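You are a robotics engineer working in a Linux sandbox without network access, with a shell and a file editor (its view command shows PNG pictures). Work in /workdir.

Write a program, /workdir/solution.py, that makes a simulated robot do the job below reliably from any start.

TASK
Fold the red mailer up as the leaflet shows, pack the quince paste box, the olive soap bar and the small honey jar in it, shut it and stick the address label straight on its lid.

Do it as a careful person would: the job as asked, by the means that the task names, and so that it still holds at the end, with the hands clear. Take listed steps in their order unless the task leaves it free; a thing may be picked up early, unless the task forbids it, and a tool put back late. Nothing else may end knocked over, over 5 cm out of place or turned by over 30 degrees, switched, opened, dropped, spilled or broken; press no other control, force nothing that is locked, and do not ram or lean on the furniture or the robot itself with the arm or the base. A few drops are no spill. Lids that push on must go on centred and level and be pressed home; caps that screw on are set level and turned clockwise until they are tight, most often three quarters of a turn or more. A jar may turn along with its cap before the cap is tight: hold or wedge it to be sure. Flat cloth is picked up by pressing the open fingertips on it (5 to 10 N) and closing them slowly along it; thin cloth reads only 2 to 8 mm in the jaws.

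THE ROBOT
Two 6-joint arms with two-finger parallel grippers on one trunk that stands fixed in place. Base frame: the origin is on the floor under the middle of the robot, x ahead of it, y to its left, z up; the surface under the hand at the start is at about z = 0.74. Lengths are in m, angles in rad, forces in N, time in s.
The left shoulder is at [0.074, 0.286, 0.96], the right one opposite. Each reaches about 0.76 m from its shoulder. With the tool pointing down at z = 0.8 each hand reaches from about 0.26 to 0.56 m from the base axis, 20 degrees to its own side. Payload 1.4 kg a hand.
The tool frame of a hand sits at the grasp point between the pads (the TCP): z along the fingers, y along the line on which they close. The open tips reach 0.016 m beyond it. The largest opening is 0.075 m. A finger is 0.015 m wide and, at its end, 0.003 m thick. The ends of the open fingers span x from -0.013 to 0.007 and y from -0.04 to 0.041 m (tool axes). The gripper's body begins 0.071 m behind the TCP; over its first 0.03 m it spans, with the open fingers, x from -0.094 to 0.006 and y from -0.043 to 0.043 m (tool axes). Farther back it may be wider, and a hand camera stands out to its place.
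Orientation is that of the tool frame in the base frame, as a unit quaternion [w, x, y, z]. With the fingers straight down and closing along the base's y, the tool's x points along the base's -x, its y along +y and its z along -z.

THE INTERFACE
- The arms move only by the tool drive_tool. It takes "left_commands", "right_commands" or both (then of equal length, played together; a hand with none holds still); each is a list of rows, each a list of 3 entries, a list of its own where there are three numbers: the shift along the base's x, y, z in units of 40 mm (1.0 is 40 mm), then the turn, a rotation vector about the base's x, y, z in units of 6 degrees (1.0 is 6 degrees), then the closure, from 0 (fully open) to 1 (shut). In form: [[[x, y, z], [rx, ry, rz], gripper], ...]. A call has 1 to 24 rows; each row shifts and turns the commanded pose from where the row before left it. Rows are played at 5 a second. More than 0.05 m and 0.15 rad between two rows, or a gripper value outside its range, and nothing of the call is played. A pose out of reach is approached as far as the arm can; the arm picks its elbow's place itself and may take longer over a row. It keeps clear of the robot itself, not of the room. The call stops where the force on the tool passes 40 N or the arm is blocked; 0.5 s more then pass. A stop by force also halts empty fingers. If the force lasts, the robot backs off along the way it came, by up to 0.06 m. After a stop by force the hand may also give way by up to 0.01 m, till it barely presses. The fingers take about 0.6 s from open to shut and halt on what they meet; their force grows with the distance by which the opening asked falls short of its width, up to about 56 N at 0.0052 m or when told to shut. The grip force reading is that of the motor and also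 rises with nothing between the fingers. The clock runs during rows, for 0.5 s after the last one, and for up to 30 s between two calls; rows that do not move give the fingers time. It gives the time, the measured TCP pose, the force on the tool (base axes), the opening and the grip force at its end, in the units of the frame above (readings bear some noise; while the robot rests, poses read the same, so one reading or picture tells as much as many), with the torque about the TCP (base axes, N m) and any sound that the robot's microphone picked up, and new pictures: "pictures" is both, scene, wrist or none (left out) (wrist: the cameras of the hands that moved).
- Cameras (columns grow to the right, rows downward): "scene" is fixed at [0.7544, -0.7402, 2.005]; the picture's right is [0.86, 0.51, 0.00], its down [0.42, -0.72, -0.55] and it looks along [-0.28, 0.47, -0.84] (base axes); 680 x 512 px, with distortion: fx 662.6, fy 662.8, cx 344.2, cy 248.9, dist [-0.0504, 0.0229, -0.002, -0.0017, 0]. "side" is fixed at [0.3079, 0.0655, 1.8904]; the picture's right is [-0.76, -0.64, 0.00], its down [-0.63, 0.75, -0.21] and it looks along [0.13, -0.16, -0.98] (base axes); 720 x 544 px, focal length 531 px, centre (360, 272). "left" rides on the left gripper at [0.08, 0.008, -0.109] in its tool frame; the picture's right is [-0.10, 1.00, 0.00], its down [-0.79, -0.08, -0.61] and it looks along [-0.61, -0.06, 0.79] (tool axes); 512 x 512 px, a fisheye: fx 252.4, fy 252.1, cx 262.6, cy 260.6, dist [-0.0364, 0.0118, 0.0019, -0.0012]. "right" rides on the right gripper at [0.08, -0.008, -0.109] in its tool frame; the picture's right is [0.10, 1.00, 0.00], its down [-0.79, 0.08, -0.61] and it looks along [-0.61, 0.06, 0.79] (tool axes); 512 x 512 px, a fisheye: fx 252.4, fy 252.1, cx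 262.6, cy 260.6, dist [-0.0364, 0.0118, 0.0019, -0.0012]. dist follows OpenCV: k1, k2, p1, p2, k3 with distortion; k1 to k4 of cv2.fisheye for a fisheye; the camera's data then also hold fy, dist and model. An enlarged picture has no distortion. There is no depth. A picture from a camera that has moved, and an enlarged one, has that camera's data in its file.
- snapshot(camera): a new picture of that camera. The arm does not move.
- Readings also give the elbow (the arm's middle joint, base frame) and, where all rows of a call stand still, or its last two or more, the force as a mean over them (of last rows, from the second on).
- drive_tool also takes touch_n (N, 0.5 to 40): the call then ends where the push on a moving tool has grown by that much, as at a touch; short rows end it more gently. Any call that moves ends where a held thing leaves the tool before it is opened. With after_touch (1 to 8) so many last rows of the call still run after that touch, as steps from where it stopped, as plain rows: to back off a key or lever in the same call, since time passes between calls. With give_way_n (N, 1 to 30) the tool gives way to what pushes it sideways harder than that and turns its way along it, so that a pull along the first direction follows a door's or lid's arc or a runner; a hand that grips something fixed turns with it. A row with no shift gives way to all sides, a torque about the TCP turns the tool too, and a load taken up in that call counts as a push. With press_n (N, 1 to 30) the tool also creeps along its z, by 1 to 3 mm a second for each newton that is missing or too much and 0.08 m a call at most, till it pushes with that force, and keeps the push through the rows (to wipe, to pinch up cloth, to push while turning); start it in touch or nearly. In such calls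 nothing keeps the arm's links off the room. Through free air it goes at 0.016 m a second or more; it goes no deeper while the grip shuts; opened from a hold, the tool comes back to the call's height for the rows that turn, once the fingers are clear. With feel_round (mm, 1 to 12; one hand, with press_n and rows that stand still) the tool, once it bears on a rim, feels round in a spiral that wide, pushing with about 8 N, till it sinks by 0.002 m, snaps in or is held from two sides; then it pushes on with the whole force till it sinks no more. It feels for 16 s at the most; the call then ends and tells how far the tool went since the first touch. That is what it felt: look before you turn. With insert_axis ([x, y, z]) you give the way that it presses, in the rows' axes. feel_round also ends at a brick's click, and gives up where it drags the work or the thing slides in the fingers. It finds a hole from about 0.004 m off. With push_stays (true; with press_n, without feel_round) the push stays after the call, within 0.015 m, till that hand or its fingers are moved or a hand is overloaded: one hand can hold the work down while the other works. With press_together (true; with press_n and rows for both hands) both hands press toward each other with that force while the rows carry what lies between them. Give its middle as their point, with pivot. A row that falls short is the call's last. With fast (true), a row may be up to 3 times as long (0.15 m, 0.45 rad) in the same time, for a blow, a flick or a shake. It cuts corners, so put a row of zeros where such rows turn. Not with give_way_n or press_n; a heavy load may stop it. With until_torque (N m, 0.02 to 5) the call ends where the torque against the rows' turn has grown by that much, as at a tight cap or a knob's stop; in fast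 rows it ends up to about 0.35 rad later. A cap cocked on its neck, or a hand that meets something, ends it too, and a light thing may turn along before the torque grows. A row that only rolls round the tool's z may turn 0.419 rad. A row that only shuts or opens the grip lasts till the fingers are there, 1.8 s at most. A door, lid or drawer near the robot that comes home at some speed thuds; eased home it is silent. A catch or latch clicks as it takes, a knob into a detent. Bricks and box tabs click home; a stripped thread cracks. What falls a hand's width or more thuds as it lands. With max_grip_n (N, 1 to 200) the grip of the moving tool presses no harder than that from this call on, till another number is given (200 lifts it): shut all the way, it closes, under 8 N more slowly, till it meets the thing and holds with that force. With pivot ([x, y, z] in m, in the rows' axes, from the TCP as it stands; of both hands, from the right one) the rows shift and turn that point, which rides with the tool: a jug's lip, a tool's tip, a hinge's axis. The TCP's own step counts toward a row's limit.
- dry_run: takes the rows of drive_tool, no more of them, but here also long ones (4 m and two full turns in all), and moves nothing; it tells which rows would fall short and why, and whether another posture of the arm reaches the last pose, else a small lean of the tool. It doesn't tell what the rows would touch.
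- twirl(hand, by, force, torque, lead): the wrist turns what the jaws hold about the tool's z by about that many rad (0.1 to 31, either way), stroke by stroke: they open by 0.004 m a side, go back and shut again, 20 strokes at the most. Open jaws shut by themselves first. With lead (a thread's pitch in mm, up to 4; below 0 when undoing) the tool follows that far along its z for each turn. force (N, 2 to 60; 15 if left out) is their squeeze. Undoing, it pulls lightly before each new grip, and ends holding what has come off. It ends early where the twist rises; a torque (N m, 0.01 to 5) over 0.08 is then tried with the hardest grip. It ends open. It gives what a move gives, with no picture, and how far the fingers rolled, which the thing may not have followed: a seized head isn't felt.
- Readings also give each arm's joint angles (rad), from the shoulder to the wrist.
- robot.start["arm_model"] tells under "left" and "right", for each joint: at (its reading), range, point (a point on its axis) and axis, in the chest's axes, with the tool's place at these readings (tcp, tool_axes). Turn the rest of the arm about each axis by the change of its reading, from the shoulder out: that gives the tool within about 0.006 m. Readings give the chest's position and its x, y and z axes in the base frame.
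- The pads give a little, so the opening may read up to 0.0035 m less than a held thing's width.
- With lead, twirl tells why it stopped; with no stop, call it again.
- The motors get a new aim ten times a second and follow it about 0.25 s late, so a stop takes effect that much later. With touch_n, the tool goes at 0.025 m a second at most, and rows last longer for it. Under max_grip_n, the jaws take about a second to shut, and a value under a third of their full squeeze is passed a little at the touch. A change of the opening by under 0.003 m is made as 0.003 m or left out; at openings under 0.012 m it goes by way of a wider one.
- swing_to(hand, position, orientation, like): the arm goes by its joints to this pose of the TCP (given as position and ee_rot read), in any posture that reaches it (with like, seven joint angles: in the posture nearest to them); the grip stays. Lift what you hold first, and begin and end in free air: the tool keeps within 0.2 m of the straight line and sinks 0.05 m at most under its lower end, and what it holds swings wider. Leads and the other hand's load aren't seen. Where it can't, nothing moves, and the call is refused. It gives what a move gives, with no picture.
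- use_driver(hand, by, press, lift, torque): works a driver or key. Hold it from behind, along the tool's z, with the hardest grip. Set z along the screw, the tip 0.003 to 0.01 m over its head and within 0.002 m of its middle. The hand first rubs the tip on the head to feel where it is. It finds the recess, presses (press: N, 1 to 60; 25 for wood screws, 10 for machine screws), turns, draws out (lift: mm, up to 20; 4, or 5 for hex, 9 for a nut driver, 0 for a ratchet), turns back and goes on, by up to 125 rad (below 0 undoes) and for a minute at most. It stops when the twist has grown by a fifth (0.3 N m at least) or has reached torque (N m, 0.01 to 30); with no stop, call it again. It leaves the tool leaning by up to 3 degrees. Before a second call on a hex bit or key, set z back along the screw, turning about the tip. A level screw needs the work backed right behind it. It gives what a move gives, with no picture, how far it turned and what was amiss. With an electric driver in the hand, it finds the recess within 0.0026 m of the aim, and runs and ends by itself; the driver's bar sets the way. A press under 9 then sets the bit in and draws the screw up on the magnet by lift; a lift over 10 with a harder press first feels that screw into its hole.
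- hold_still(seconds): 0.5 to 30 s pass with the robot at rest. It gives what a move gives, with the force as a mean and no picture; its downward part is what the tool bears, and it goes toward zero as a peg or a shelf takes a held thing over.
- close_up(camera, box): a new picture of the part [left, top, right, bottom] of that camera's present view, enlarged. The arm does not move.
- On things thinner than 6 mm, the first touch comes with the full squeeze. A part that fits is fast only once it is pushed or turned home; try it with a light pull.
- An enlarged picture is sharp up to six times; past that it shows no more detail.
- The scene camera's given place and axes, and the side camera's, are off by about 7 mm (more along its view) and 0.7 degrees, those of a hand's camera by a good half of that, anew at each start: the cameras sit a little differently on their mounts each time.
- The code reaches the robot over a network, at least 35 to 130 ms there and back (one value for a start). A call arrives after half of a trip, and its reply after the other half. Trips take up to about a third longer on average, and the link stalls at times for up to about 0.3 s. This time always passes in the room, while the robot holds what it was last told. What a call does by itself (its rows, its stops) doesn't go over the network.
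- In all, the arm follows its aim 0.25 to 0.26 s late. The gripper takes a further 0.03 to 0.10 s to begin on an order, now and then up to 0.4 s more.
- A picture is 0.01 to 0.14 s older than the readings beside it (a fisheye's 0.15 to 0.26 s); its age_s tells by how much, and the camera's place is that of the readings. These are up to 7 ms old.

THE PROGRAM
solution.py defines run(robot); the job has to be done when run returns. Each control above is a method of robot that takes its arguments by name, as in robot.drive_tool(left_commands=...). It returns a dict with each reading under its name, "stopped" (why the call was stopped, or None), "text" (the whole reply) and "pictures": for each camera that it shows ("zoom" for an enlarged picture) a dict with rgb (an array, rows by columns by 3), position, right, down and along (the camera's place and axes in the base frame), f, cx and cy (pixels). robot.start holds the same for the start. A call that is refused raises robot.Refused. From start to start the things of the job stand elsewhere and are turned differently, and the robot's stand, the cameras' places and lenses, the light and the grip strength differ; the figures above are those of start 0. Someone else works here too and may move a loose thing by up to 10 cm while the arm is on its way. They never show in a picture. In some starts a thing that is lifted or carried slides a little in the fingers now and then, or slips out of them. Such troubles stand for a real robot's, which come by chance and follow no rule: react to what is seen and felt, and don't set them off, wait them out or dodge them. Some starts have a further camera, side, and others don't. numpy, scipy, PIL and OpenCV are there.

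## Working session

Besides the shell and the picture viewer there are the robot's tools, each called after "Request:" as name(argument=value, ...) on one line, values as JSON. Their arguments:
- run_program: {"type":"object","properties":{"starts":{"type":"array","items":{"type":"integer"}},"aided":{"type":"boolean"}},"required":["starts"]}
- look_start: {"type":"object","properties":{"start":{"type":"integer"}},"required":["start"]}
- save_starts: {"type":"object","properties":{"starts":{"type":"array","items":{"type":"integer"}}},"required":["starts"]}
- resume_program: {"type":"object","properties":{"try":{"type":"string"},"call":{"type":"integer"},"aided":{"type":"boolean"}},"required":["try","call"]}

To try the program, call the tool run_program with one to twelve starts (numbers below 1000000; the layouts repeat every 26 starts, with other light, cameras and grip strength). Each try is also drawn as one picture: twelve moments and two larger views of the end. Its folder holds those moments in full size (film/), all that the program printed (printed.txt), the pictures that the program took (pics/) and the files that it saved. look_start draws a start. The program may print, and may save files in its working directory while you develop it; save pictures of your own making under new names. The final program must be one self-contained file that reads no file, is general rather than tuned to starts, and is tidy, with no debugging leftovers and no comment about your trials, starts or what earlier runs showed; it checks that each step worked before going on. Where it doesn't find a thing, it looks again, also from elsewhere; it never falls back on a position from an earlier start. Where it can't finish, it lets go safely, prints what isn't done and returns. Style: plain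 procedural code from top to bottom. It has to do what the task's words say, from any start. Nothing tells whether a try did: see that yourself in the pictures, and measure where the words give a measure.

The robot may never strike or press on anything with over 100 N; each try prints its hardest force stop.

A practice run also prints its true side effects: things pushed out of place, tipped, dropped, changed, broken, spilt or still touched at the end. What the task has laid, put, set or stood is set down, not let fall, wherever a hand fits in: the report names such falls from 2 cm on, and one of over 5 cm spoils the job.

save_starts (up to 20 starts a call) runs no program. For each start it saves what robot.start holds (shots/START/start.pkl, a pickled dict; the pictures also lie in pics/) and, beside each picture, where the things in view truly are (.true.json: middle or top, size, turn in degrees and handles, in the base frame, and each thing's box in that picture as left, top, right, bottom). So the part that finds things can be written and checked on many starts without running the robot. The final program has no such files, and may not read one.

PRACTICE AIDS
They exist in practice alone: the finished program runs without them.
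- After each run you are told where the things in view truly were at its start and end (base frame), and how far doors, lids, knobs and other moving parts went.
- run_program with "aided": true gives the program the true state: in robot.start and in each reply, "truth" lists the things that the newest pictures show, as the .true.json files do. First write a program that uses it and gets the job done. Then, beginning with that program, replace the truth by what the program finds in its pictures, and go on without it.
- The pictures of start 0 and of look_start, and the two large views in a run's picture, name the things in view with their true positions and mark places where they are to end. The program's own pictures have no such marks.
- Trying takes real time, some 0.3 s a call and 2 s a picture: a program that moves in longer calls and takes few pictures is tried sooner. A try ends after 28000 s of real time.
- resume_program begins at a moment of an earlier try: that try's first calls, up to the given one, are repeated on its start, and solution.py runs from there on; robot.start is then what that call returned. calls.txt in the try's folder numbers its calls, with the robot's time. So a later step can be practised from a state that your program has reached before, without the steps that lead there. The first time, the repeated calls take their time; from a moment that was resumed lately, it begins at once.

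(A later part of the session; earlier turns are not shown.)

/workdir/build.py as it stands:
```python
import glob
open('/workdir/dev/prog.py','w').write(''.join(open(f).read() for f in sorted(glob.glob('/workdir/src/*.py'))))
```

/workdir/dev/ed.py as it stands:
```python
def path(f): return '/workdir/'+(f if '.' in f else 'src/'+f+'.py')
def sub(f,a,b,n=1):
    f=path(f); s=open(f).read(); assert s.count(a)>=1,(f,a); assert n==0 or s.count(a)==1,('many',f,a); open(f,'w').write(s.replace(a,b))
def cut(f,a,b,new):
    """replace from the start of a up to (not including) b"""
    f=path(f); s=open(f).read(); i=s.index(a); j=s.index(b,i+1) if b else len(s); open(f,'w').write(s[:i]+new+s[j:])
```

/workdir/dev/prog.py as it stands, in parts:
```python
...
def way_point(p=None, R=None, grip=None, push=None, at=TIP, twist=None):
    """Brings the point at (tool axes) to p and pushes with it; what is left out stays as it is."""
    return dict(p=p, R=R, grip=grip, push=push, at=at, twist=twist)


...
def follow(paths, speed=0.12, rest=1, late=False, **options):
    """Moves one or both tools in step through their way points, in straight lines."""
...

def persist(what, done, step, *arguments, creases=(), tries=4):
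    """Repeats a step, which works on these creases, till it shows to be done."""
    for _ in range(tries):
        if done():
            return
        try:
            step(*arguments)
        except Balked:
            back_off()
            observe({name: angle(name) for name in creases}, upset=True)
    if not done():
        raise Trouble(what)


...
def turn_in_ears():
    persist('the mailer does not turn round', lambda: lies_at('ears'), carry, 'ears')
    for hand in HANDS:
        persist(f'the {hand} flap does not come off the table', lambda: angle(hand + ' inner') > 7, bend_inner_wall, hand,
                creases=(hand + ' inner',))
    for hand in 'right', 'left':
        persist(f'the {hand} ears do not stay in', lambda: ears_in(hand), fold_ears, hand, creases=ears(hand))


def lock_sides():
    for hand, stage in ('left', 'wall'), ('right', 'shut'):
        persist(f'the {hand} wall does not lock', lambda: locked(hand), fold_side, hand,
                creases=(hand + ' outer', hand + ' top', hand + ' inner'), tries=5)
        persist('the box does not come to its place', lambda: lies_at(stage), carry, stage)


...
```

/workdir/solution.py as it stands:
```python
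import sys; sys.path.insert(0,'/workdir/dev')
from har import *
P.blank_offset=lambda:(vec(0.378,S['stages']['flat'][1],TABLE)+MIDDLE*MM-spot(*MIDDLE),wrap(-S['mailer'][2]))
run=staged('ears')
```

```bash
cd /workdir; grep -H "!!\|balk\|missed" runs/118_start*/out.txt | grep -v "left the tool" | cut -c6-220; cat dev/forces.py; python3 dev/forces.py 118 | head -20;  python3 dev/forces.py 113 | head -20
```

```text
118_start5210/out.txt:  !! call 267 lift_edge:1379 row 3 (right hand): the force on the tool passed its limit at 40 [[-0.3, 0.1, 0.5], [-0.8, 1.2, 2.2]]
118_start5210/out.txt:  balk 269 lift_edge:1379 the arm was held up
118_start5210/out.txt:  edge missed
118_start5211/out.txt:  edge missed
118_start5211/out.txt:  edge missed
118_start5211/out.txt:  edge missed
118_start5211/out.txt:  !! call 461 lift_edge:1379 row 4 (left hand): the force on the tool passed its limit at 40  [[-1.2, -0.2, 3.1], [0.1, 0.2, 0.2]]
118_start5211/out.txt:  balk 463 lift_edge:1379 the arm was held up
"""forces.py RUNPREFIX...: the largest force readings by step"""
import sys,pickle,glob,collections; sys.path.insert(0,'/workdir/dev')
import numpy as np
D=collections.defaultdict(list)
for d in sorted(sum([glob.glob(f'/workdir/runs/{a}*') for a in sys.argv[1:]],[])):
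    try: L=pickle.load(open(d+'/log.pkl','rb'))
    except Exception: continue
    M=collections.defaultdict(float)
    for l in L:
        for h in('left','right'):
            k=l[1].split(':')[0],h[0]; M[k]=max(M[k],np.linalg.norm(l[7][h]['force']))
        if l[8] and 'limit' in l[8]: print(d[-12:],l[0],l[1],l[8][:70])
    for k,v in M.items(): D[k].append(v)
for k,v in sorted(D.items(),key=lambda kv:-np.mean(kv[1])):
    if max(v)>27: print(k,len(v),np.percentile(v,[50,90,100]).round())
18_start5210 267 lift_edge:1379 stopped in row 3 (right hand): the force on the tool passed its limit 
18_start5211 461 lift_edge:1379 stopped in row 4 (left hand): the force on the tool passed its limit a
('overbend', 'r') 4 [31. 32. 32.]
('lift_edge', 'l') 4 [26. 27. 28.]
/113_start28 431 fold_ears:1602 stopped in row 8 (right hand): the force on the tool passed its limit 
/113_start41 148 turn_blank:1335 stopped in row 23 (right hand): the force on the tool passed its limit
('lift_edge', 'l') 12 [26. 27. 27.]
('lift_edge', 'r') 12 [25. 27. 29.]
('overbend', 'r') 12 [25. 27. 28.]
```

```bash
cd /workdir && sed -n 1379p dev/prog.py; cat dev/lg.py | head -20; python3 dev/lg.py 118_start5210 260 270 | cut -c1-230; python3 dev/lg.py 118_start5211 455 464 | cut -c1-230; grep -h "limit" runs/1[01]*/out.txt | awk '{print $4}' | cut -d: -f1 | sort | uniq -c
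```

```text
    follow({hand: [way_point(pin, at=inner), way_point(push=-20 * Z, at=inner + side * 0.008 * Y)]}, speed=0.04)
"""lg.py run first last [keys]: tips in the true box frame and true angles, call by call"""
import sys,pickle,re; sys.path.insert(0,'/workdir/dev')
from har import *
run=sys.argv[1]; C=pickle.load(open(f'/workdir/runs/{run}/ck_z.pkl','rb')); S.update(C); H['gauge']=C['gauge']; keys=sys.argv[4].split(',') if len(sys.argv)>4 else None; old={}; oq={}
for l in pickle.load(open(f'/workdir/runs/{run}/log.pkl','rb')):
    if int(sys.argv[2])<=l[0]<=int(sys.argv[3]):
        m=re.match(r'\[(.*)\] ?(.*)',l[4]); x=vec(*map(float,m[1].split()))*[MM,MM,1]; B,o=box_frame(*to_belief(x)); s=''
        for h,q in zip(HANDS,l[5:7]):
            p,R=true_chain(S[h],np.array(q)[JOINTS])[:2]; t=B.T@(p+R@TIP-o)*1000
            if t[2]<170 and np.abs(t-oq.get(h,1e3)).max()>1.5:
                oq[h]=t; s+=f' {h[0]}({t[0]:.0f} {t[1]:.0f} {t[2]:.0f})'
                if l[3]: e=B.T@l[3][h][0]*1000; s+=f'e({e[0]:.0f} {e[1]:.0f} {e[2]:.0f})w{l[3][h][1]*1000:.0f}'
        A=dict(a.split('=') for a in m[2].split()); A['box']=m[1]
        print(l[0],l[1].split(':')[0][:10]+s,' '.join(f'{k}={v}' for k,v in A.items() if v!='nan' and old.get(k)!=v and (not keys or k in keys))); old.update({k:v for k,v in A.items() if v!='nan'})
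261 stow box=366 -1 2
262 lift_edge r(-32 -92 51)e(-8 -1 -3)w75 
263 lift_edge r(-25 -88 12)e(-1 2 -0)w75 
264 lift_edge r(-25 -90 10)e(-2 0 -3)w75 
265 lift_edge r(-20 -92 13)e(2 -1 -0)w75 
266 lift_edge r(-23 -90 14)e(0 -1 0)w75 
267 lift_edge r(-21 -90 8)e(1 1 3)w75 
270 withdraw 
455 stow F=90 lf=-38 rf=-35 lb=-44 rb=-44 lid=-8 tk=12 box=473 46 -90
456 lift_edge l(-197 -5 49)e(-2 -10 -6)w71 B=85
457 lift_edge l(-196 6 12)e(-0 1 -2)w71 
458 lift_edge l(-196 4 11)e(-1 -2 -4)w71 
459 lift_edge l(-196 9 18)e(-0 3 2)w71 
460 lift_edge l(-195 7 17)e(-0 2 2)w71 
461 lift_edge l(-196 7 10)e(-1 1 4)w71 
464 withdraw l(-198 5 10)e(0 0 0)w75 box=474 45 -90
      1 fold_ears
      4 lift_edge
      1 take_label
      1 turn_blank
```

```bash
cd /workdir && grep -n -A1 "missed" runs/118_start52*/out.txt | cut -c6-150; for r in runs/113_start* runs/112_start*; do echo -n "$(grep -c missed $r/out.txt) "; done; echo; grep -n "def bend_inner_wall" -A14 src/e_fold.py;  python3 dev/lg.py 118_start5211 285 350 F,tk,box | grep lift_edge | cut -c1-100 | head -50
```

```text
118_start5210/out.txt:29:  edge missed
118_start5210/out.txt-30-401 bend_inner_wall n563 0.95 e(-0 -0 0.0)  [461 42 -90] 

118_start5211/out.txt:21:  edge missed
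118_start5211/out.txt-22-332 prepare_blank/bend_front n458 0.96 e(1 -0 -0.1)  [389 -11 5] F=12
118_start5211/out.txt:23:  edge missed
118_start5211/out.txt-24-346 prepare_blank/bend_tuck n450 0.97 e(1 -1 -0.2)  [388 -7 5] 

118_start5211/out.txt:31:  edge missed
118_start5211/out.txt-32-454 bend_inner_wall n586 0.97 e(2 -1 -0.3)  [473 46 -90] 
0 0 1 2 1 0 2 2 0 3 2 0 0 0 0 0 0 0 0 0 
369:def bend_inner_wall(hand):
370-    let_go_of_base()
371-    caught = lift_edge(hand, at_side(hand, 168, -5, 0), way(OUT[hand], 0), 0.0603, mirrored(hand, 0, 30))
372-    travel(hand, at_side(hand, 200, -20, 120), mirrored(hand, 0, 20, 10), 1)
373-    observe({hand + ' inner': 14 * caught})
374-
375-
376-def on_ear(hand, end, degrees, attitude, push=0.0, off=0.0):
377-    """The fingers on the outside of a back (end 1) or front (end -1) ear that is turned in by so much."""
378-    c, s = heading(np.clip(angle('back' if end > 0 else 'front'), 80, 90))
379-    up, inward = vec(0, end * c, s), vec(0, -end * s, c)
380-    c, s = heading(degrees)
381-    normal, height, radius = inward * c - X * s, np.interp(degrees, (25, 80), (18, 25)), np.interp(degrees, (25, 80), (43, 37))
382-    p = vec(95, end * 61.5, 1.5) + height * up + radius * (X * c + inward * s) - (off + 6) * normal
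383-    return way_point(at_side(hand, *p), mirrored(hand, *attitude), 1, side_way(hand, normal) * push)
317 lift_edge r(-33 -97 51)e(-10 -4 -4)w75 
318 lift_edge r(-25 -93 10)e(-2 -0 -2)w75 
319 lift_edge r(-23 -93 12)e(-1 -1 -2)w75 
320 lift_edge r(-22 -92 14)e(1 1 0)w75 
321 lift_edge r(-23 -92 13)e(-1 0 -0)w75 
322 lift_edge r(-32 -93 1)e(-9 -1 -3)w75 
323 lift_edge r(-31 -88 2)e(-8 -0 -2)w66 box=390 -5 6
324 lift_edge r(-27 -75 19)e(-4 5 -8)w48 F=13 box=390 -3 6
325 lift_edge r(-28 -73 9)e(-8 9 -7)w24 box=390 -9 5
326 lift_edge r(-26 -71 13)e(-7 3 -6)w0 F=12 box=389 -17 5
327 lift_edge r(-21 -86 66)e(-2 -3 -1)w75 box=389 -11 5
334 lift_edge l(-4 272 50)e(-6 2 -2)w66 
335 lift_edge l(2 270 9)e(-0 0 -0)w66 
336 lift_edge l(4 272 4)e(1 2 3)w66 
337 lift_edge 
338 lift_edge l(3 246 13)e(2 -12 -10)w25 box=390 -9 5
339 lift_edge l(5 242 7)e(2 -18 -6)w0 box=389 -4 5
340 lift_edge l(1 253 11)e(-1 -3 -3)w0 box=389 0 5
341 lift_edge l(8 267 61)e(4 2 -3)w75 box=388 -7 5
348 lift_edge l(-5 272 49)e(-7 3 -2)w66 
349 lift_edge l(5 270 9)e(1 1 -1)w66 
350 lift_edge 
```

```bash
cd /workdir && python3 - <<'E'
import sys; sys.path.insert(0,'dev')
from ed import *
sub('e_fold',"""    follow({hand: [way_point(pin, at=inner), way_point(push=-20 * Z, at=inner + side * 0.008 * Y)]}, speed=0.04)
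""","""    follow({hand: [way_point(pin, at=inner)] + [way_point(push=-press * Z, at=inner + side * 0.008 * Y) for press in (2, 5, 20)]},
           speed=0.02)
""")
sub('e_fold',"creases=(), tries=4):","creases=(), tries=6):")
sub('h_run',"creases=(hand + ' inner',))","creases=(hand + ' inner',), tries=10)")
sub('h_run',"hand + ' inner'), tries=5)","hand + ' inner'))")
E
python3 build.py && cp dev/prog.py dev/prog_119.py && cp dev/prog.py solution.py && python3 -c "import solution" && diff dev/prog_114.py dev/prog_119.py | grep -c '^>' ; awk 'length>140' solution.py | wc -l
```

```text
21
1
```

Request:
run_program(starts=[5212,5213,5214,5215,5216,5217,5218,5219,5220,5221,5222,5223])

```text
start 5212: the program ran to its end; ended at 1770 s after 1048 calls; force stops 0; side effects: none; picture: runs/119_start5212/film.png
truly, at the start (base frame, m): red mailer middle [0.482, -0.04, 0.741], turned 130.0 degrees; quince paste box middle [0.461, 0.26, 0.749], turned 135.0 degrees; red mailer inside top [0.479, -0.042, 0.743], turned 130.0 degrees; olive soap bar middle [0.297, 0.283, 0.749], turned 57.0 degrees; small honey jar middle [0.417, -0.441, 0.759], turned -49.0 degrees; address label middle [0.523, -0.316, 0.815], turned -128.0 degrees; red mailer right inner wall middle [0.353, 0.112, 0.741], turned to 0.0 degrees (shut 90.0, open 0.0); red mailer right wall top middle [0.375, 0.086, 0.741], turned to 0.0 degrees (shut 90.0, open 0.0); red mailer right outer wall middle [0.398, 0.059, 0.741], turned to 0.0 degrees (shut 90.0, open 0.0); red mailer right back ear middle [0.333, -0.006, 0.741], turned to 0.0 degrees (shut 90.0, open 0.0); red mailer right front ear middle [0.473, 0.113, 0.741], turned to -0.0 degrees (shut 90.0, open 0.0);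 red mailer right lid wing middle [0.269, -0.075, 0.741], turned to 0.0 degrees (shut 90.0, open 0.0); red mailer back wall middle [0.411, -0.1, 0.741], turned to -0.0 degrees (shut 90.0, open 0.0); red mailer front wall middle [0.553, 0.02, 0.741], turned to 0.0 degrees (shut 90.0, open 0.0); red mailer lid middle [0.341, -0.159, 0.741], turned to -0.0 degrees (shut 90.0, open 0.0); label feeder middle [0.555, -0.341, 0.777], turned -128.0 degrees
truly, at the end (base frame, m): red mailer middle [0.432, 0.016, 0.741], turned -90.0 degrees; quince paste box middle [0.431, 0.059, 0.752], turned -180.0 degrees; red mailer inside top [0.436, 0.016, 0.743], turned -90.0 degrees; olive soap bar middle [0.413, -0.011, 0.752], turned -89.0 degrees; small honey jar middle [0.463, -0.024, 0.762], turned -26.0 degrees; address label middle [0.43, 0.014, 0.804], turned -89.0 degrees; red mailer left wall top middle [0.432, 0.111, 0.804], turned to 94.1 degrees (shut 90.0, open 0.0); red mailer left front ear middle [0.398, 0.11, 0.772], turned to 89.7 degrees (shut 90.0, open 0.0); red mailer left outer wall middle [0.432, 0.114, 0.773], turned to 89.6 degrees (shut 90.0, open 0.0); red mailer left lid wing middle [0.433, 0.103, 0.779], turned to 89.0 degrees (shut 90.0, open 0.0); red mailer left inner wall middle [0.432, 0.107, 0.773], turned to 85.2 degrees (shut 90.0, open 0.0); red mailer right wall top middle [0.433, -0.08, 0.804], turned to 92.8 degrees (shut 90.0, open 0.0); label feeder middle [0.555, -0.341, 0.777], turned -128.0 degrees; red mailer left back ear middle [0.465, 0.111, 0.771], turned to 89.6 degrees (shut 90.0, open 0.0); red mailer right front ear middle [0.399, -0.08, 0.772], turned to 89.5 degrees (shut 90.0, open 0.0); red mailer right outer wall middle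 [0.433, -0.083, 0.773], turned to 89.6 degrees (shut 90.0, open 0.0)
truly, parts that move: red mailer right inner wall turns from 90 (shut) to 0 (open) degrees: 0 at the start, -0.1 to 111.4 on the way, 86.5 at the end; red mailer right wall top turns from 90 (shut) to 0 (open) degrees: 0 at the start, -0.5 to 99.5 on the way, 92.8 at the end; red mailer right outer wall turns from 90 (shut) to 0 (open) degrees: 0 at the start, -0.1 to 90.4 on the way, 89.6 at the end; red mailer right back ear turns from 90 (shut) to 0 (open) degrees: 0 at the start, -77.9 to 154.5 on the way, 89.6 at the end; red mailer right front ear turns from 90 (shut) to 0 (open) degrees: -0 at the start, -76.6 to 157.8 on the way, 89.5 at the end; red mailer right lid wing turns from 90 (shut) to 0 (open) degrees: 0 at the start, 0 to 131.6 on the way, 89 at the end; red mailer back wall turns from 90 (shut) to 0 (open) degrees: -0 at the start, -0.1 to 160.9 on the way, 90.7 at the end; red mailer front wall turns from 90 (shut) to 0 (open) degrees: 0 at the start, 0 to 160.5 on the way, 89.4 at the end
The mailer is folded, packed, shut and labelled.

start 5213: the program ran to its end; ended at 1641 s after 974 calls; force stops 0; side effects: none; picture: runs/119_start5213/film.png
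truly, at the start (base frame, m): red mailer middle [0.396, 0.207, 0.741], turned -169.0 degrees; quince paste box middle [0.275, 0.379, 0.749], turned 42.0 degrees; red mailer inside top [0.397, 0.203, 0.743], turned -169.0 degrees; olive soap bar middle [0.437, 0.433, 0.749], turned -71.0 degrees; small honey jar middle [0.336, -0.226, 0.759], turned 153.0 degrees; address label middle [0.469, -0.307, 0.815], turned -66.0 degrees; red mailer right lid wing middle [0.323, 0.004, 0.741], turned to 0.0 degrees (shut 90.0, open 0.0); red mailer right back ear middle [0.293, 0.094, 0.741], turned to 0.0 degrees (shut 90.0, open 0.0); red mailer right front ear middle [0.259, 0.274, 0.741], turned to -0.0 degrees (shut 90.0, open 0.0); red mailer lid middle [0.431, 0.026, 0.741], turned to -0.0 degrees (shut 90.0, open 0.0); red mailer right outer wall middle [0.269, 0.182, 0.741], turned to 0.0 degrees (shut 90.0, open 0.0); red mailer front wall middle [0.379, 0.298, 0.741], turned to 0.0 degrees (shut 90.0, open 0.0); red mailer tuck flap middle [0.448, -0.06, 0.741], turned to -0.0 degrees (shut 90.0, open 0.0); red mailer right wall top middle [0.234, 0.176, 0.741], turned to 0.0 degrees (shut 90.0, open 0.0); red mailer right inner wall middle [0.201, 0.169, 0.741], turned to 0.0 degrees (shut 90.0, open 0.0); red mailer back wall middle [0.414, 0.116, 0.741], turned to -0.0 degrees (shut 90.0, open 0.0)
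truly, at the end (base frame, m): red mailer middle [0.427, 0.012, 0.741], turned -58.0 degrees; quince paste box middle [0.407, 0.051, 0.752], turned 32.0 degrees; olive soap bar middle [0.423, -0.019, 0.752], turned 123.0 degrees; small honey jar middle [0.479, -0.004, 0.762], turned 52.0 degrees; address label middle [0.428, 0.009, 0.804], turned -56.0 degrees; label feeder middle [0.506, -0.29, 0.777], turned -66.0 degrees; red mailer left wall top middle [0.376, 0.093, 0.804], turned to 94.1 degrees (shut 90.0, open 0.0); red mailer left back ear middle [0.405, 0.111, 0.771], turned to 89.6 degrees (shut 90.0, open 0.0); red mailer left outer wall middle [0.374, 0.095, 0.773], turned to 89.6 degrees (shut 90.0, open 0.0); red mailer left lid wing middle [0.381, 0.086, 0.779], turned to 89.0 degrees (shut 90.0, open 0.0); red mailer left inner wall middle [0.378, 0.089, 0.773], turned to 85.3 degrees (shut 90.0, open 0.0); red mailer left front ear middle [0.347, 0.074, 0.772], turned to 89.5 degrees (shut 90.0, open 0.0); red mailer right front ear middle [0.449, -0.087, 0.772], turned to 89.5 degrees (shut 90.0, open 0.0); red mailer right wall top middle [0.478, -0.068, 0.804], turned to 92.0 degrees (shut 90.0, open 0.0); red mailer right outer wall middle [0.48, -0.071, 0.773], turned to 89.6 degrees (shut 90.0, open 0.0); red mailer right lid wing middle [0.474, -0.061, 0.779], turned to 89.0 degrees (shut 90.0, open 0.0)
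truly, parts that move: red mailer right lid wing turns from 90 (shut) to 0 (open) degrees: 0 at the start, 0 to 130.7 on the way, 89 at the end; red mailer right back ear turns from 90 (shut) to 0 (open) degrees: 0 at the start, -78 to 151.3 on the way, 89.6 at the end; red mailer right front ear turns from 90 (shut) to 0 (open) degrees: -0 at the start, -68.4 to 154.8 on the way, 89.5 at the end; red mailer lid turns from 90 (shut) to 0 (open) degrees: -0 at the start, -20.4 to 91.5 on the way, 91.5 at the end; red mailer right outer wall turns from 90 (shut) to 0 (open) degrees: 0 at the start, -0.1 to 90.4 on the way, 89.6 at the end; red mailer front wall turns from 90 (shut) to 0 (open) degrees: 0 at the start, 0 to 159.9 on the way, 89.4 at the end; red mailer tuck flap turns from 90 (shut) to 0 (open) degrees: -0 at the start, -0 to 111.9 on the way, 88.1 at the end; red mailer right wall top turns from 90 (shut) to 0 (open) degrees: 0 at the start, -0.6 to 99.4 on the way, 92 at the end
The mailer is folded, packed, shut and labelled.

start 5214: the program ran to its end; ended at 1492 s after 897 calls; force stops 1, the hardest at 40 N; side effects: none; picture: runs/119_start5214/film.png
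truly, at the start (base frame, m): red mailer middle [0.464, -0.036, 0.741], turned -51.0 degrees; quince paste box middle [0.427, 0.401, 0.749], turned 155.0 degrees; red mailer inside top [0.467, -0.033, 0.743], turned -51.0 degrees; olive soap bar middle [0.647, 0.26, 0.749], turned 31.0 degrees; small honey jar middle [0.362, -0.438, 0.759], turned -132.0 degrees; address label middle [0.49, -0.37, 0.815], turned -88.0 degrees; red mailer front wall middle [0.392, -0.095, 0.741], turned to 0.0 degrees (shut 90.0, open 0.0); red mailer right front ear middle [0.471, -0.189, 0.741], turned to -0.0 degrees (shut 90.0, open 0.0); red mailer left front ear middle [0.315, 0.001, 0.741], turned to -0.0 degrees (shut 90.0, open 0.0); red mailer right outer wall middle [0.546, -0.136, 0.741], turned to 0.0 degrees (shut 90.0, open 0.0); label feeder middle [0.53, -0.369, 0.777], turned -88.0 degrees; red mailer right wall top middle [0.568, -0.163, 0.741], turned to 0.0 degrees (shut 90.0, open 0.0); red mailer right inner wall middle [0.59, -0.19, 0.741], turned to 0.0 degrees (shut 90.0, open 0.0); red mailer left outer wall middle [0.381, 0.065, 0.741], turned to 0.0 degrees (shut 90.0, open 0.0); red mailer left wall top middle [0.359, 0.092, 0.741], turned to 0.0 degrees (shut 90.0, open 0.0); red mailer back wall middle [0.536, 0.023, 0.741], turned to -0.0 degrees (shut 90.0, open 0.0)
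truly, at the end (base frame, m): red mailer middle [0.428, 0.021, 0.741], turned -89.0 degrees; quince paste box middle [0.431, 0.065, 0.752], turned -179.0 degrees; red mailer inside top [0.432, 0.021, 0.743], turned -89.0 degrees; olive soap bar middle [0.411, -0.008, 0.752], turned -88.0 degrees; small honey jar middle [0.461, -0.02, 0.762], turned -105.0 degrees; address label middle [0.428, 0.016, 0.804], turned -89.0 degrees; red mailer left wall top middle [0.426, 0.116, 0.804], turned to 94.1 degrees (shut 90.0, open 0.0); red mailer left front ear middle [0.392, 0.115, 0.772], turned to 89.7 degrees (shut 90.0, open 0.0); red mailer left outer wall middle [0.426, 0.119, 0.773], turned to 89.6 degrees (shut 90.0, open 0.0); label feeder middle [0.53, -0.369, 0.777], turned -88.0 degrees; red mailer left lid wing middle [0.427, 0.108, 0.779], turned to 89.0 degrees (shut 90.0, open 0.0); red mailer left inner wall middle [0.426, 0.112, 0.773], turned to 85.2 degrees (shut 90.0, open 0.0); red mailer right wall top middle [0.431, -0.075, 0.804], turned to 93.6 degrees (shut 90.0, open 0.0); red mailer left back ear middle [0.459, 0.117, 0.771], turned to 89.6 degrees (shut 90.0, open 0.0); red mailer right outer wall middle [0.431, -0.078, 0.773], turned to 89.6 degrees (shut 90.0, open 0.0); red mailer right inner wall middle [0.431, -0.071, 0.773], turned to 85.8 degrees (shut 90.0, open 0.0)
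truly, parts that move: red mailer front wall turns from 90 (shut) to 0 (open) degrees: 0 at the start, 0 to 160.6 on the way, 89.4 at the end; red mailer right front ear turns from 90 (shut) to 0 (open) degrees: -0 at the start, -76.9 to 163.1 on the way, 89.5 at the end; red mailer left front ear turns from 90 (shut) to 0 (open) degrees: -0 at the start, -76.9 to 167.4 on the way, 89.7 at the end; red mailer right outer wall turns from 90 (shut) to 0 (open) degrees: 0 at the start, 0 to 90.4 on the way, 89.6 at the end; red mailer right wall top turns from 90 (shut) to 0 (open) degrees: 0 at the start, -0.6 to 99.4 on the way, 93.6 at the end; red mailer right inner wall turns from 90 (shut) to 0 (open) degrees: 0 at the start, 0 to 109.6 on the way, 85.8 at the end; red mailer left outer wall turns from 90 (shut) to 0 (open) degrees: 0 at the start, 0 to 90.4 on the way, 89.6 at the end; red mailer left wall top turns from 90 (shut) to 0 (open) degrees: 0 at the start, -0.6 to 99.2 on the way, 94.1 at the end
The mailer is folded, packed, shut and labelled.

start 5215: the program ran to its end; ended at 1508 s after 908 calls; force stops 0; side effects: none; picture: runs/119_start5215/film.png
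truly, at the start (base frame, m): red mailer middle [0.404, 0.01, 0.741], turned 118.0 degrees; quince paste box middle [0.309, 0.451, 0.749], turned -111.0 degrees; red mailer inside top [0.4, 0.008, 0.743], turned 118.0 degrees; olive soap bar middle [0.422, 0.314, 0.749], turned 2.0 degrees; small honey jar middle [0.341, -0.347, 0.759], turned 15.0 degrees; address label middle [0.441, -0.369, 0.815], turned -98.0 degrees; red mailer left lid wing middle [0.291, -0.174, 0.741], turned to 0.0 degrees (shut 90.0, open 0.0); red mailer left back ear middle [0.379, -0.141, 0.741], turned to 0.0 degrees (shut 90.0, open 0.0); red mailer right inner wall middle [0.311, 0.186, 0.741], turned to 0.0 degrees (shut 90.0, open 0.0); red mailer lid middle [0.24, -0.076, 0.741], turned to -0.0 degrees (shut 90.0, open 0.0); red mailer right wall top middle [0.327, 0.156, 0.741], turned to 0.0 degrees (shut 90.0, open 0.0); red mailer back wall middle [0.321, -0.034, 0.741], turned to -0.0 degrees (shut 90.0, open 0.0); red mailer right outer wall middle [0.343, 0.125, 0.741], turned to 0.0 degrees (shut 90.0, open 0.0); red mailer right back ear middle [0.266, 0.075, 0.741], turned to 0.0 degrees (shut 90.0, open 0.0); red mailer tuck flap middle [0.163, -0.117, 0.741], turned to -0.0 degrees (shut 90.0, open 0.0); red mailer left outer wall middle [0.464, -0.106, 0.741], turned to 0.0 degrees (shut 90.0, open 0.0)
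truly, at the end (base frame, m): red mailer middle [0.432, 0.016, 0.741], turned -88.0 degrees; quince paste box middle [0.43, 0.059, 0.752], turned -179.0 degrees; red mailer inside top [0.436, 0.016, 0.743], turned -88.0 degrees; olive soap bar middle [0.414, -0.008, 0.752], turned -89.0 degrees; small honey jar middle [0.462, -0.021, 0.762], turned 56.0 degrees; address label middle [0.435, 0.013, 0.804], turned -88.0 degrees; label feeder middle [0.481, -0.374, 0.777], turned -98.0 degrees; red mailer left wall top middle [0.428, 0.111, 0.804], turned to 94.5 degrees (shut 90.0, open 0.0); red mailer left front ear middle [0.394, 0.109, 0.772], turned to 89.6 degrees (shut 90.0, open 0.0); red mailer left outer wall middle [0.428, 0.114, 0.773], turned to 89.6 degrees (shut 90.0, open 0.0); red mailer left lid wing middle [0.429, 0.103, 0.779], turned to 89.0 degrees (shut 90.0, open 0.0); red mailer left inner wall middle [0.428, 0.107, 0.773], turned to 84.9 degrees (shut 90.0, open 0.0); red mailer right wall top middle [0.435, -0.08, 0.804], turned to 93.9 degrees (shut 90.0, open 0.0); red mailer left back ear middle [0.462, 0.112, 0.771], turned to 89.6 degrees (shut 90.0, open 0.0); red mailer right outer wall middle [0.435, -0.083, 0.773], turned to 89.6 degrees (shut 90.0, open 0.0); red mailer right inner wall middle [0.435, -0.076, 0.773], turned to 85.5 degrees (shut 90.0, open 0.0)
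truly, parts that move: red mailer left lid wing turns from 90 (shut) to 0 (open) degrees: 0 at the start, -0.6 to 132 on the way, 89 at the end; red mailer left back ear turns from 90 (shut) to 0 (open) degrees: 0 at the start, -78.9 to 148 on the way, 89.6 at the end; red mailer right inner wall turns from 90 (shut) to 0 (open) degrees: 0 at the start, 0 to 104.6 on the way, 85.5 at the end; red mailer lid turns from 90 (shut) to 0 (open) degrees: -0 at the start, -21.2 to 91.5 on the way, 91.5 at the end; red mailer right wall top turns from 90 (shut) to 0 (open) degrees: 0 at the start, -0.1 to 99.4 on the way, 93.9 at the end; red mailer back wall turns from 90 (shut) to 0 (open) degrees: -0 at the start, -0.1 to 161.5 on the way, 90.7 at the end; red mailer right outer wall turns from 90 (shut) to 0 (open) degrees: 0 at the start, -0.1 to 90.4 on the way, 89.6 at the end; red mailer right back ear turns from 90 (shut) to 0 (open) degrees: 0 at the start, -78.9 to 151.4 on the way, 89.6 at the end
The mailer is folded, packed, shut and labelled.

start 5216: the program ran to its end; ended at 1650 s after 968 calls; force stops 0; side effects: none; picture: runs/119_start5216/film.png
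truly, at the start (base frame, m): red mailer middle [0.391, -0.014, 0.741], turned 126.0 degrees; quince paste box middle [0.28, 0.32, 0.749], turned 17.0 degrees; red mailer inside top [0.388, -0.017, 0.743], turned 126.0 degrees; olive soap bar middle [0.461, 0.299, 0.749], turned 142.0 degrees; small honey jar middle [0.593, -0.346, 0.759], turned -55.0 degrees; address label middle [0.352, -0.498, 0.815], turned -105.0 degrees; red mailer right wall top middle [0.295, 0.12, 0.741], turned to 0.0 degrees (shut 90.0, open 0.0); red mailer right outer wall middle [0.315, 0.092, 0.741], turned to 0.0 degrees (shut 90.0, open 0.0); red mailer right inner wall middle [0.275, 0.148, 0.741], turned to 0.0 degrees (shut 90.0, open 0.0); red mailer right front ear middle [0.394, 0.139, 0.741], turned to -0.0 degrees (shut 90.0, open 0.0); red mailer right back ear middle [0.245, 0.032, 0.741], turned to 0.0 degrees (shut 90.0, open 0.0); red mailer front wall middle [0.466, 0.04, 0.741], turned to 0.0 degrees (shut 90.0, open 0.0); red mailer left lid wing middle [0.304, -0.212, 0.741], turned to 0.0 degrees (shut 90.0, open 0.0); red mailer lid middle [0.241, -0.121, 0.741], turned to -0.0 degrees (shut 90.0, open 0.0); red mailer back wall middle [0.315, -0.068, 0.741], turned to -0.0 degrees (shut 90.0, open 0.0); red mailer left back ear middle [0.387, -0.167, 0.741], turned to 0.0 degrees (shut 90.0, open 0.0)
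truly, at the end (base frame, m): red mailer middle [0.434, 0.012, 0.741], turned -54.0 degrees; quince paste box middle [0.411, 0.048, 0.752], turned 35.0 degrees; red mailer inside top [0.437, 0.015, 0.743], turned -54.0 degrees; olive soap bar middle [0.436, -0.019, 0.752], turned 126.0 degrees; small honey jar middle [0.487, -0.002, 0.762], turned -14.0 degrees; address label middle [0.436, 0.008, 0.804], turned -54.0 degrees; red mailer left wall top middle [0.378, 0.089, 0.804], turned to 94.4 degrees (shut 90.0, open 0.0); red mailer left back ear middle [0.406, 0.109, 0.771], turned to 89.6 degrees (shut 90.0, open 0.0); red mailer left outer wall middle [0.377, 0.092, 0.773], turned to 89.6 degrees (shut 90.0, open 0.0); label feeder middle [0.391, -0.508, 0.777], turned -105.0 degrees; red mailer left lid wing middle [0.384, 0.083, 0.779], turned to 89.0 degrees (shut 90.0, open 0.0); red mailer left inner wall middle [0.381, 0.086, 0.773], turned to 84.9 degrees (shut 90.0, open 0.0); red mailer left front ear middle [0.351, 0.069, 0.772], turned to 89.6 degrees (shut 90.0, open 0.0); red mailer right front ear middle [0.462, -0.085, 0.772], turned to 89.6 degrees (shut 90.0, open 0.0); red mailer right wall top middle [0.49, -0.065, 0.805], turned to 88.7 degrees (shut 90.0, open 0.0); red mailer front wall middle [0.384, -0.024, 0.773], turned to 89.4 degrees (shut 90.0, open 0.0)
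truly, parts that move: red mailer right wall top turns from 90 (shut) to 0 (open) degrees: 0 at the start, -1.4 to 99 on the way, 88.7 at the end; red mailer right outer wall turns from 90 (shut) to 0 (open) degrees: 0 at the start, -0.1 to 90.4 on the way, 89.6 at the end; red mailer right inner wall turns from 90 (shut) to 0 (open) degrees: 0 at the start, -0.1 to 109.7 on the way, 90.7 at the end; red mailer right front ear turns from 90 (shut) to 0 (open) degrees: -0 at the start, -75.8 to 163.7 on the way, 89.6 at the end; red mailer right back ear turns from 90 (shut) to 0 (open) degrees: 0 at the start, -78 to 154 on the way, 89.6 at the end; red mailer front wall turns from 90 (shut) to 0 (open) degrees: 0 at the start, 0 to 160.8 on the way, 89.4 at the end; red mailer left lid wing turns from 90 (shut) to 0 (open) degrees: 0 at the start, -1.9 to 130.1 on the way, 89 at the end; red mailer lid turns from 90 (shut) to 0 (open) degrees: -0 at the start, -20.7 to 91.5 on the way, 91.5 at the end
The mailer is folded, packed, shut and labelled.

start 5217: the program ran to its end; ended at 1649 s after 998 calls; force stops 1, the hardest at 40 N; side effects: none; picture: runs/119_start5217/film.png
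truly, at the start (base frame, m): red mailer middle [0.415, 0.037, 0.741], turned -175.0 degrees; quince paste box middle [0.274, 0.394, 0.749], turned 60.0 degrees; red mailer inside top [0.416, 0.033, 0.743], turned -175.0 degrees; olive soap bar middle [0.406, 0.245, 0.749], turned 100.0 degrees; small honey jar middle [0.236, -0.146, 0.759], turned 23.0 degrees; address label middle [0.552, -0.362, 0.815], turned -90.0 degrees; red mailer right back ear middle [0.302, -0.065, 0.741], turned to 0.0 degrees (shut 90.0, open 0.0); red mailer right lid wing middle [0.322, -0.157, 0.741], turned to 0.0 degrees (shut 90.0, open 0.0); red mailer back wall middle [0.424, -0.056, 0.741], turned to -0.0 degrees (shut 90.0, open 0.0); red mailer right outer wall middle [0.286, 0.025, 0.741], turned to 0.0 degrees (shut 90.0, open 0.0); red mailer right wall top middle [0.251, 0.022, 0.741], turned to 0.0 degrees (shut 90.0, open 0.0); red mailer lid middle [0.432, -0.147, 0.741], turned to -0.0 degrees (shut 90.0, open 0.0); red mailer right inner wall middle [0.217, 0.019, 0.741], turned to 0.0 degrees (shut 90.0, open 0.0); red mailer right front ear middle [0.285, 0.117, 0.741], turned to -0.0 degrees (shut 90.0, open 0.0); red mailer tuck flap middle [0.44, -0.234, 0.741], turned to -0.0 degrees (shut 90.0, open 0.0); red mailer front wall middle [0.407, 0.13, 0.741], turned to 0.0 degrees (shut 90.0, open 0.0)
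truly, at the end (base frame, m): red mailer middle [0.435, 0.02, 0.741], turned -89.0 degrees; quince paste box middle [0.438, 0.062, 0.752], turned -5.0 degrees; olive soap bar middle [0.418, -0.004, 0.752], turned -88.0 degrees; small honey jar middle [0.47, -0.02, 0.762], turned -61.0 degrees; address label middle [0.437, 0.015, 0.804], turned -88.0 degrees; red mailer left wall top middle [0.433, 0.116, 0.804], turned to 93.9 degrees (shut 90.0, open 0.0); red mailer left front ear middle [0.399, 0.115, 0.772], turned to 89.6 degrees (shut 90.0, open 0.0); red mailer left outer wall middle [0.433, 0.119, 0.773], turned to 89.6 degrees (shut 90.0, open 0.0); red mailer left lid wing middle [0.434, 0.108, 0.779], turned to 89.0 degrees (shut 90.0, open 0.0); red mailer left inner wall middle [0.433, 0.112, 0.773], turned to 85.5 degrees (shut 90.0, open 0.0); red mailer left back ear middle [0.467, 0.116, 0.771], turned to 89.6 degrees (shut 90.0, open 0.0); red mailer right wall top middle [0.438, -0.075, 0.804], turned to 94.1 degrees (shut 90.0, open 0.0); red mailer right front ear middle [0.404, -0.076, 0.772], turned to 89.5 degrees (shut 90.0, open 0.0); red mailer right outer wall middle [0.438, -0.078, 0.773], turned to 89.6 degrees (shut 90.0, open 0.0); red mailer right inner wall middle [0.438, -0.071, 0.773], turned to 85.3 degrees (shut 90.0, open 0.0); red mailer right lid wing middle [0.438, -0.067, 0.779], turned to 89.0 degrees (shut 90.0, open 0.0)
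truly, parts that move: red mailer right back ear turns from 90 (shut) to 0 (open) degrees: 0 at the start, -78 to 150.5 on the way, 89.6 at the end; red mailer right lid wing turns from 90 (shut) to 0 (open) degrees: 0 at the start, 0 to 131.1 on the way, 89 at the end; red mailer back wall turns from 90 (shut) to 0 (open) degrees: -0 at the start, -0.3 to 161 on the way, 90.7 at the end; red mailer right outer wall turns from 90 (shut) to 0 (open) degrees: 0 at the start, -0.1 to 90.4 on the way, 89.6 at the end; red mailer right wall top turns from 90 (shut) to 0 (open) degrees: 0 at the start, -1.4 to 99.5 on the way, 94.1 at the end; red mailer lid turns from 90 (shut) to 0 (open) degrees: -0 at the start, -21.4 to 91.5 on the way, 91.5 at the end; red mailer right inner wall turns from 90 (shut) to 0 (open) degrees: 0 at the start, 0 to 109.5 on the way, 85.3 at the end; red mailer right front ear turns from 90 (shut) to 0 (open) degrees: -0 at the start, -77.2 to 158.9 on the way, 89.5 at the end
The mailer is folded, packed, shut and labelled.

start 5218: the program ran to its end; ended at 1535 s after 932 calls; force stops 1, the hardest at 40 N; side effects: none; picture: runs/119_start5218/film.png
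truly, at the start (base frame, m): red mailer middle [0.453, 0.078, 0.741], turned -123.0 degrees; quince paste box middle [0.529, 0.359, 0.749], turned 42.0 degrees; red mailer inside top [0.457, 0.076, 0.743], turned -123.0 degrees; olive soap bar middle [0.343, 0.304, 0.749], turned -103.0 degrees; small honey jar middle [0.343, -0.227, 0.759], turned -114.0 degrees; address label middle [0.64, -0.295, 0.815], turned -54.0 degrees; red mailer right inner wall middle [0.344, -0.089, 0.741], turned to 0.0 degrees (shut 90.0, open 0.0); red mailer right wall top middle [0.363, -0.06, 0.741], turned to 0.0 degrees (shut 90.0, open 0.0); red mailer right outer wall middle [0.382, -0.031, 0.741], turned to 0.0 degrees (shut 90.0, open 0.0); red mailer front wall middle [0.376, 0.129, 0.741], turned to 0.0 degrees (shut 90.0, open 0.0); red mailer left front ear middle [0.443, 0.231, 0.741], turned to -0.0 degrees (shut 90.0, open 0.0); red mailer right front ear middle [0.309, 0.026, 0.741], turned to -0.0 degrees (shut 90.0, open 0.0); red mailer right back ear middle [0.463, -0.075, 0.741], turned to 0.0 degrees (shut 90.0, open 0.0); red mailer left outer wall middle [0.524, 0.187, 0.741], turned to 0.0 degrees (shut 90.0, open 0.0); red mailer left wall top middle [0.543, 0.216, 0.741], turned to 0.0 degrees (shut 90.0, open 0.0); red mailer right lid wing middle [0.548, -0.116, 0.741], turned to 0.0 degrees (shut 90.0, open 0.0)
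truly, at the end (base frame, m): red mailer middle [0.433, 0.012, 0.741], turned -57.0 degrees; quince paste box middle [0.411, 0.051, 0.752], turned 34.0 degrees; small honey jar middle [0.483, -0.002, 0.762], turned -96.0 degrees; address label middle [0.429, 0.007, 0.804], turned -55.0 degrees; red mailer left wall top middle [0.38, 0.091, 0.804], turned to 94.1 degrees (shut 90.0, open 0.0); red mailer left back ear middle [0.408, 0.11, 0.771], turned to 89.6 degrees (shut 90.0, open 0.0); red mailer left outer wall middle [0.378, 0.094, 0.773], turned to 89.6 degrees (shut 90.0, open 0.0); red mailer left lid wing middle [0.385, 0.085, 0.779], turned to 89.0 degrees (shut 90.0, open 0.0); red mailer left inner wall middle [0.382, 0.088, 0.773], turned to 85.3 degrees (shut 90.0, open 0.0); red mailer left front ear middle [0.352, 0.072, 0.772], turned to 89.6 degrees (shut 90.0, open 0.0); red mailer right front ear middle [0.456, -0.086, 0.772], turned to 89.5 degrees (shut 90.0, open 0.0); red mailer right wall top middle [0.485, -0.068, 0.805], turned to 88.5 degrees (shut 90.0, open 0.0); red mailer right outer wall middle [0.487, -0.07, 0.773], turned to 89.6 degrees (shut 90.0, open 0.0); red mailer right lid wing middle [0.481, -0.061, 0.779], turned to 89.0 degrees (shut 90.0, open 0.0); red mailer right inner wall middle [0.483, -0.064, 0.774], turned to 90.8 degrees (shut 90.0, open 0.0); red mailer front wall middle [0.381, -0.022, 0.773], turned to 89.4 degrees (shut 90.0, open 0.0)
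truly, parts that move: red mailer right inner wall turns from 90 (shut) to 0 (open) degrees: 0 at the start, 0 to 109.7 on the way, 90.8 at the end; red mailer right wall top turns from 90 (shut) to 0 (open) degrees: 0 at the start, -1.4 to 99.1 on the way, 88.5 at the end; red mailer right outer wall turns from 90 (shut) to 0 (open) degrees: 0 at the start, -0.1 to 90.4 on the way, 89.6 at the end; red mailer front wall turns from 90 (shut) to 0 (open) degrees: 0 at the start, 0 to 160.3 on the way, 89.4 at the end; red mailer left front ear turns from 90 (shut) to 0 (open) degrees: -0 at the start, -75.7 to 168.3 on the way, 89.6 at the end; red mailer right front ear turns from 90 (shut) to 0 (open) degrees: -0 at the start, -73.4 to 162.8 on the way, 89.5 at the end; red mailer right back ear turns from 90 (shut) to 0 (open) degrees: 0 at the start, -77.2 to 149.2 on the way, 89.6 at the end; red mailer left outer wall turns from 90 (shut) to 0 (open) degrees: 0 at the start, -0.1 to 90.4 on the way, 89.6 at the end
The mailer is folded, packed, shut and labelled.

start 5219: the program ran to its end; ended at 1465 s after 854 calls; force stops 0; side effects: none; picture: runs/119_start5219/film.png
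truly, at the start (base frame, m): red mailer middle [0.406, 0.058, 0.741], turned -99.0 degrees; quince paste box middle [0.624, 0.351, 0.749], turned 177.0 degrees; red mailer inside top [0.41, 0.057, 0.743], turned -99.0 degrees; olive soap bar middle [0.473, 0.417, 0.749], turned -176.0 degrees; small honey jar middle [0.384, -0.399, 0.759], turned -126.0 degrees; address label middle [0.669, -0.369, 0.815], turned -63.0 degrees; red mailer left front ear middle [0.335, 0.194, 0.741], turned to -0.0 degrees (shut 90.0, open 0.0); red mailer right inner wall middle [0.373, -0.139, 0.741], turned to 0.0 degrees (shut 90.0, open 0.0); red mailer right wall top middle [0.379, -0.105, 0.741], turned to 0.0 degrees (shut 90.0, open 0.0); red mailer right front ear middle [0.295, -0.048, 0.741], turned to -0.0 degrees (shut 90.0, open 0.0); red mailer left outer wall middle [0.427, 0.186, 0.741], turned to 0.0 degrees (shut 90.0, open 0.0); red mailer right outer wall middle [0.384, -0.07, 0.741], turned to 0.0 degrees (shut 90.0, open 0.0); red mailer left wall top middle [0.432, 0.221, 0.741], turned to 0.0 degrees (shut 90.0, open 0.0); red mailer left inner wall middle [0.438, 0.254, 0.741], turned to 0.0 degrees (shut 90.0, open 0.0); red mailer front wall middle [0.314, 0.073, 0.741], turned to 0.0 degrees (shut 90.0, open 0.0); red mailer right back ear middle [0.476, -0.078, 0.741], turned to 0.0 degrees (shut 90.0, open 0.0)
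truly, at the end (base frame, m): red mailer middle [0.434, 0.012, 0.741], turned -60.0 degrees; quince paste box middle [0.414, 0.053, 0.752], turned -148.0 degrees; red mailer inside top [0.437, 0.015, 0.743], turned -60.0 degrees; olive soap bar middle [0.431, -0.017, 0.752], turned 119.0 degrees; small honey jar middle [0.483, -0.002, 0.762], turned -78.0 degrees; address label middle [0.432, 0.007, 0.804], turned -58.0 degrees; red mailer left wall top middle [0.386, 0.095, 0.804], turned to 94.1 degrees (shut 90.0, open 0.0); red mailer left back ear middle [0.415, 0.112, 0.771], turned to 89.6 degrees (shut 90.0, open 0.0); red mailer left outer wall middle [0.384, 0.097, 0.773], turned to 89.6 degrees (shut 90.0, open 0.0); red mailer left lid wing middle [0.39, 0.088, 0.779], turned to 89.0 degrees (shut 90.0, open 0.0); red mailer left inner wall middle [0.388, 0.091, 0.773], turned to 85.2 degrees (shut 90.0, open 0.0); red mailer left front ear middle [0.356, 0.077, 0.772], turned to 89.7 degrees (shut 90.0, open 0.0); red mailer right front ear middle [0.453, -0.087, 0.772], turned to 89.5 degrees (shut 90.0, open 0.0); red mailer right wall top middle [0.482, -0.07, 0.804], turned to 90.8 degrees (shut 90.0, open 0.0); red mailer right outer wall middle [0.484, -0.072, 0.773], turned to 89.6 degrees (shut 90.0, open 0.0); red mailer right lid wing middle [0.479, -0.062, 0.779], turned to 89.0 degrees (shut 90.0, open 0.0)
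truly, parts that move: red mailer left front ear turns from 90 (shut) to 0 (open) degrees: -0 at the start, -76.6 to 167.6 on the way, 89.7 at the end; red mailer right inner wall turns from 90 (shut) to 0 (open) degrees: 0 at the start, 0 to 109.1 on the way, 88.6 at the end; red mailer right wall top turns from 90 (shut) to 0 (open) degrees: 0 at the start, -1.3 to 99.5 on the way, 90.8 at the end; red mailer right front ear turns from 90 (shut) to 0 (open) degrees: -0 at the start, -76.6 to 159.2 on the way, 89.5 at the end; red mailer left outer wall turns from 90 (shut) to 0 (open) degrees: 0 at the start, 0 to 90.4 on the way, 89.6 at the end; red mailer right outer wall turns from 90 (shut) to 0 (open) degrees: 0 at the start, -0.1 to 90.4 on the way, 89.6 at the end; red mailer left wall top turns from 90 (shut) to 0 (open) degrees: 0 at the start, -0.5 to 99.2 on the way, 94.1 at the end; red mailer left inner wall turns from 90 (shut) to 0 (open) degrees: 0 at the start, -0.1 to 99.6 on the way, 85.2 at the end
The mailer is folded, packed, shut and labelled.

start 5220: the program ran to its end; ended at 1438 s after 856 calls; force stops 0; side effects: none; picture: runs/119_start5220/film.png
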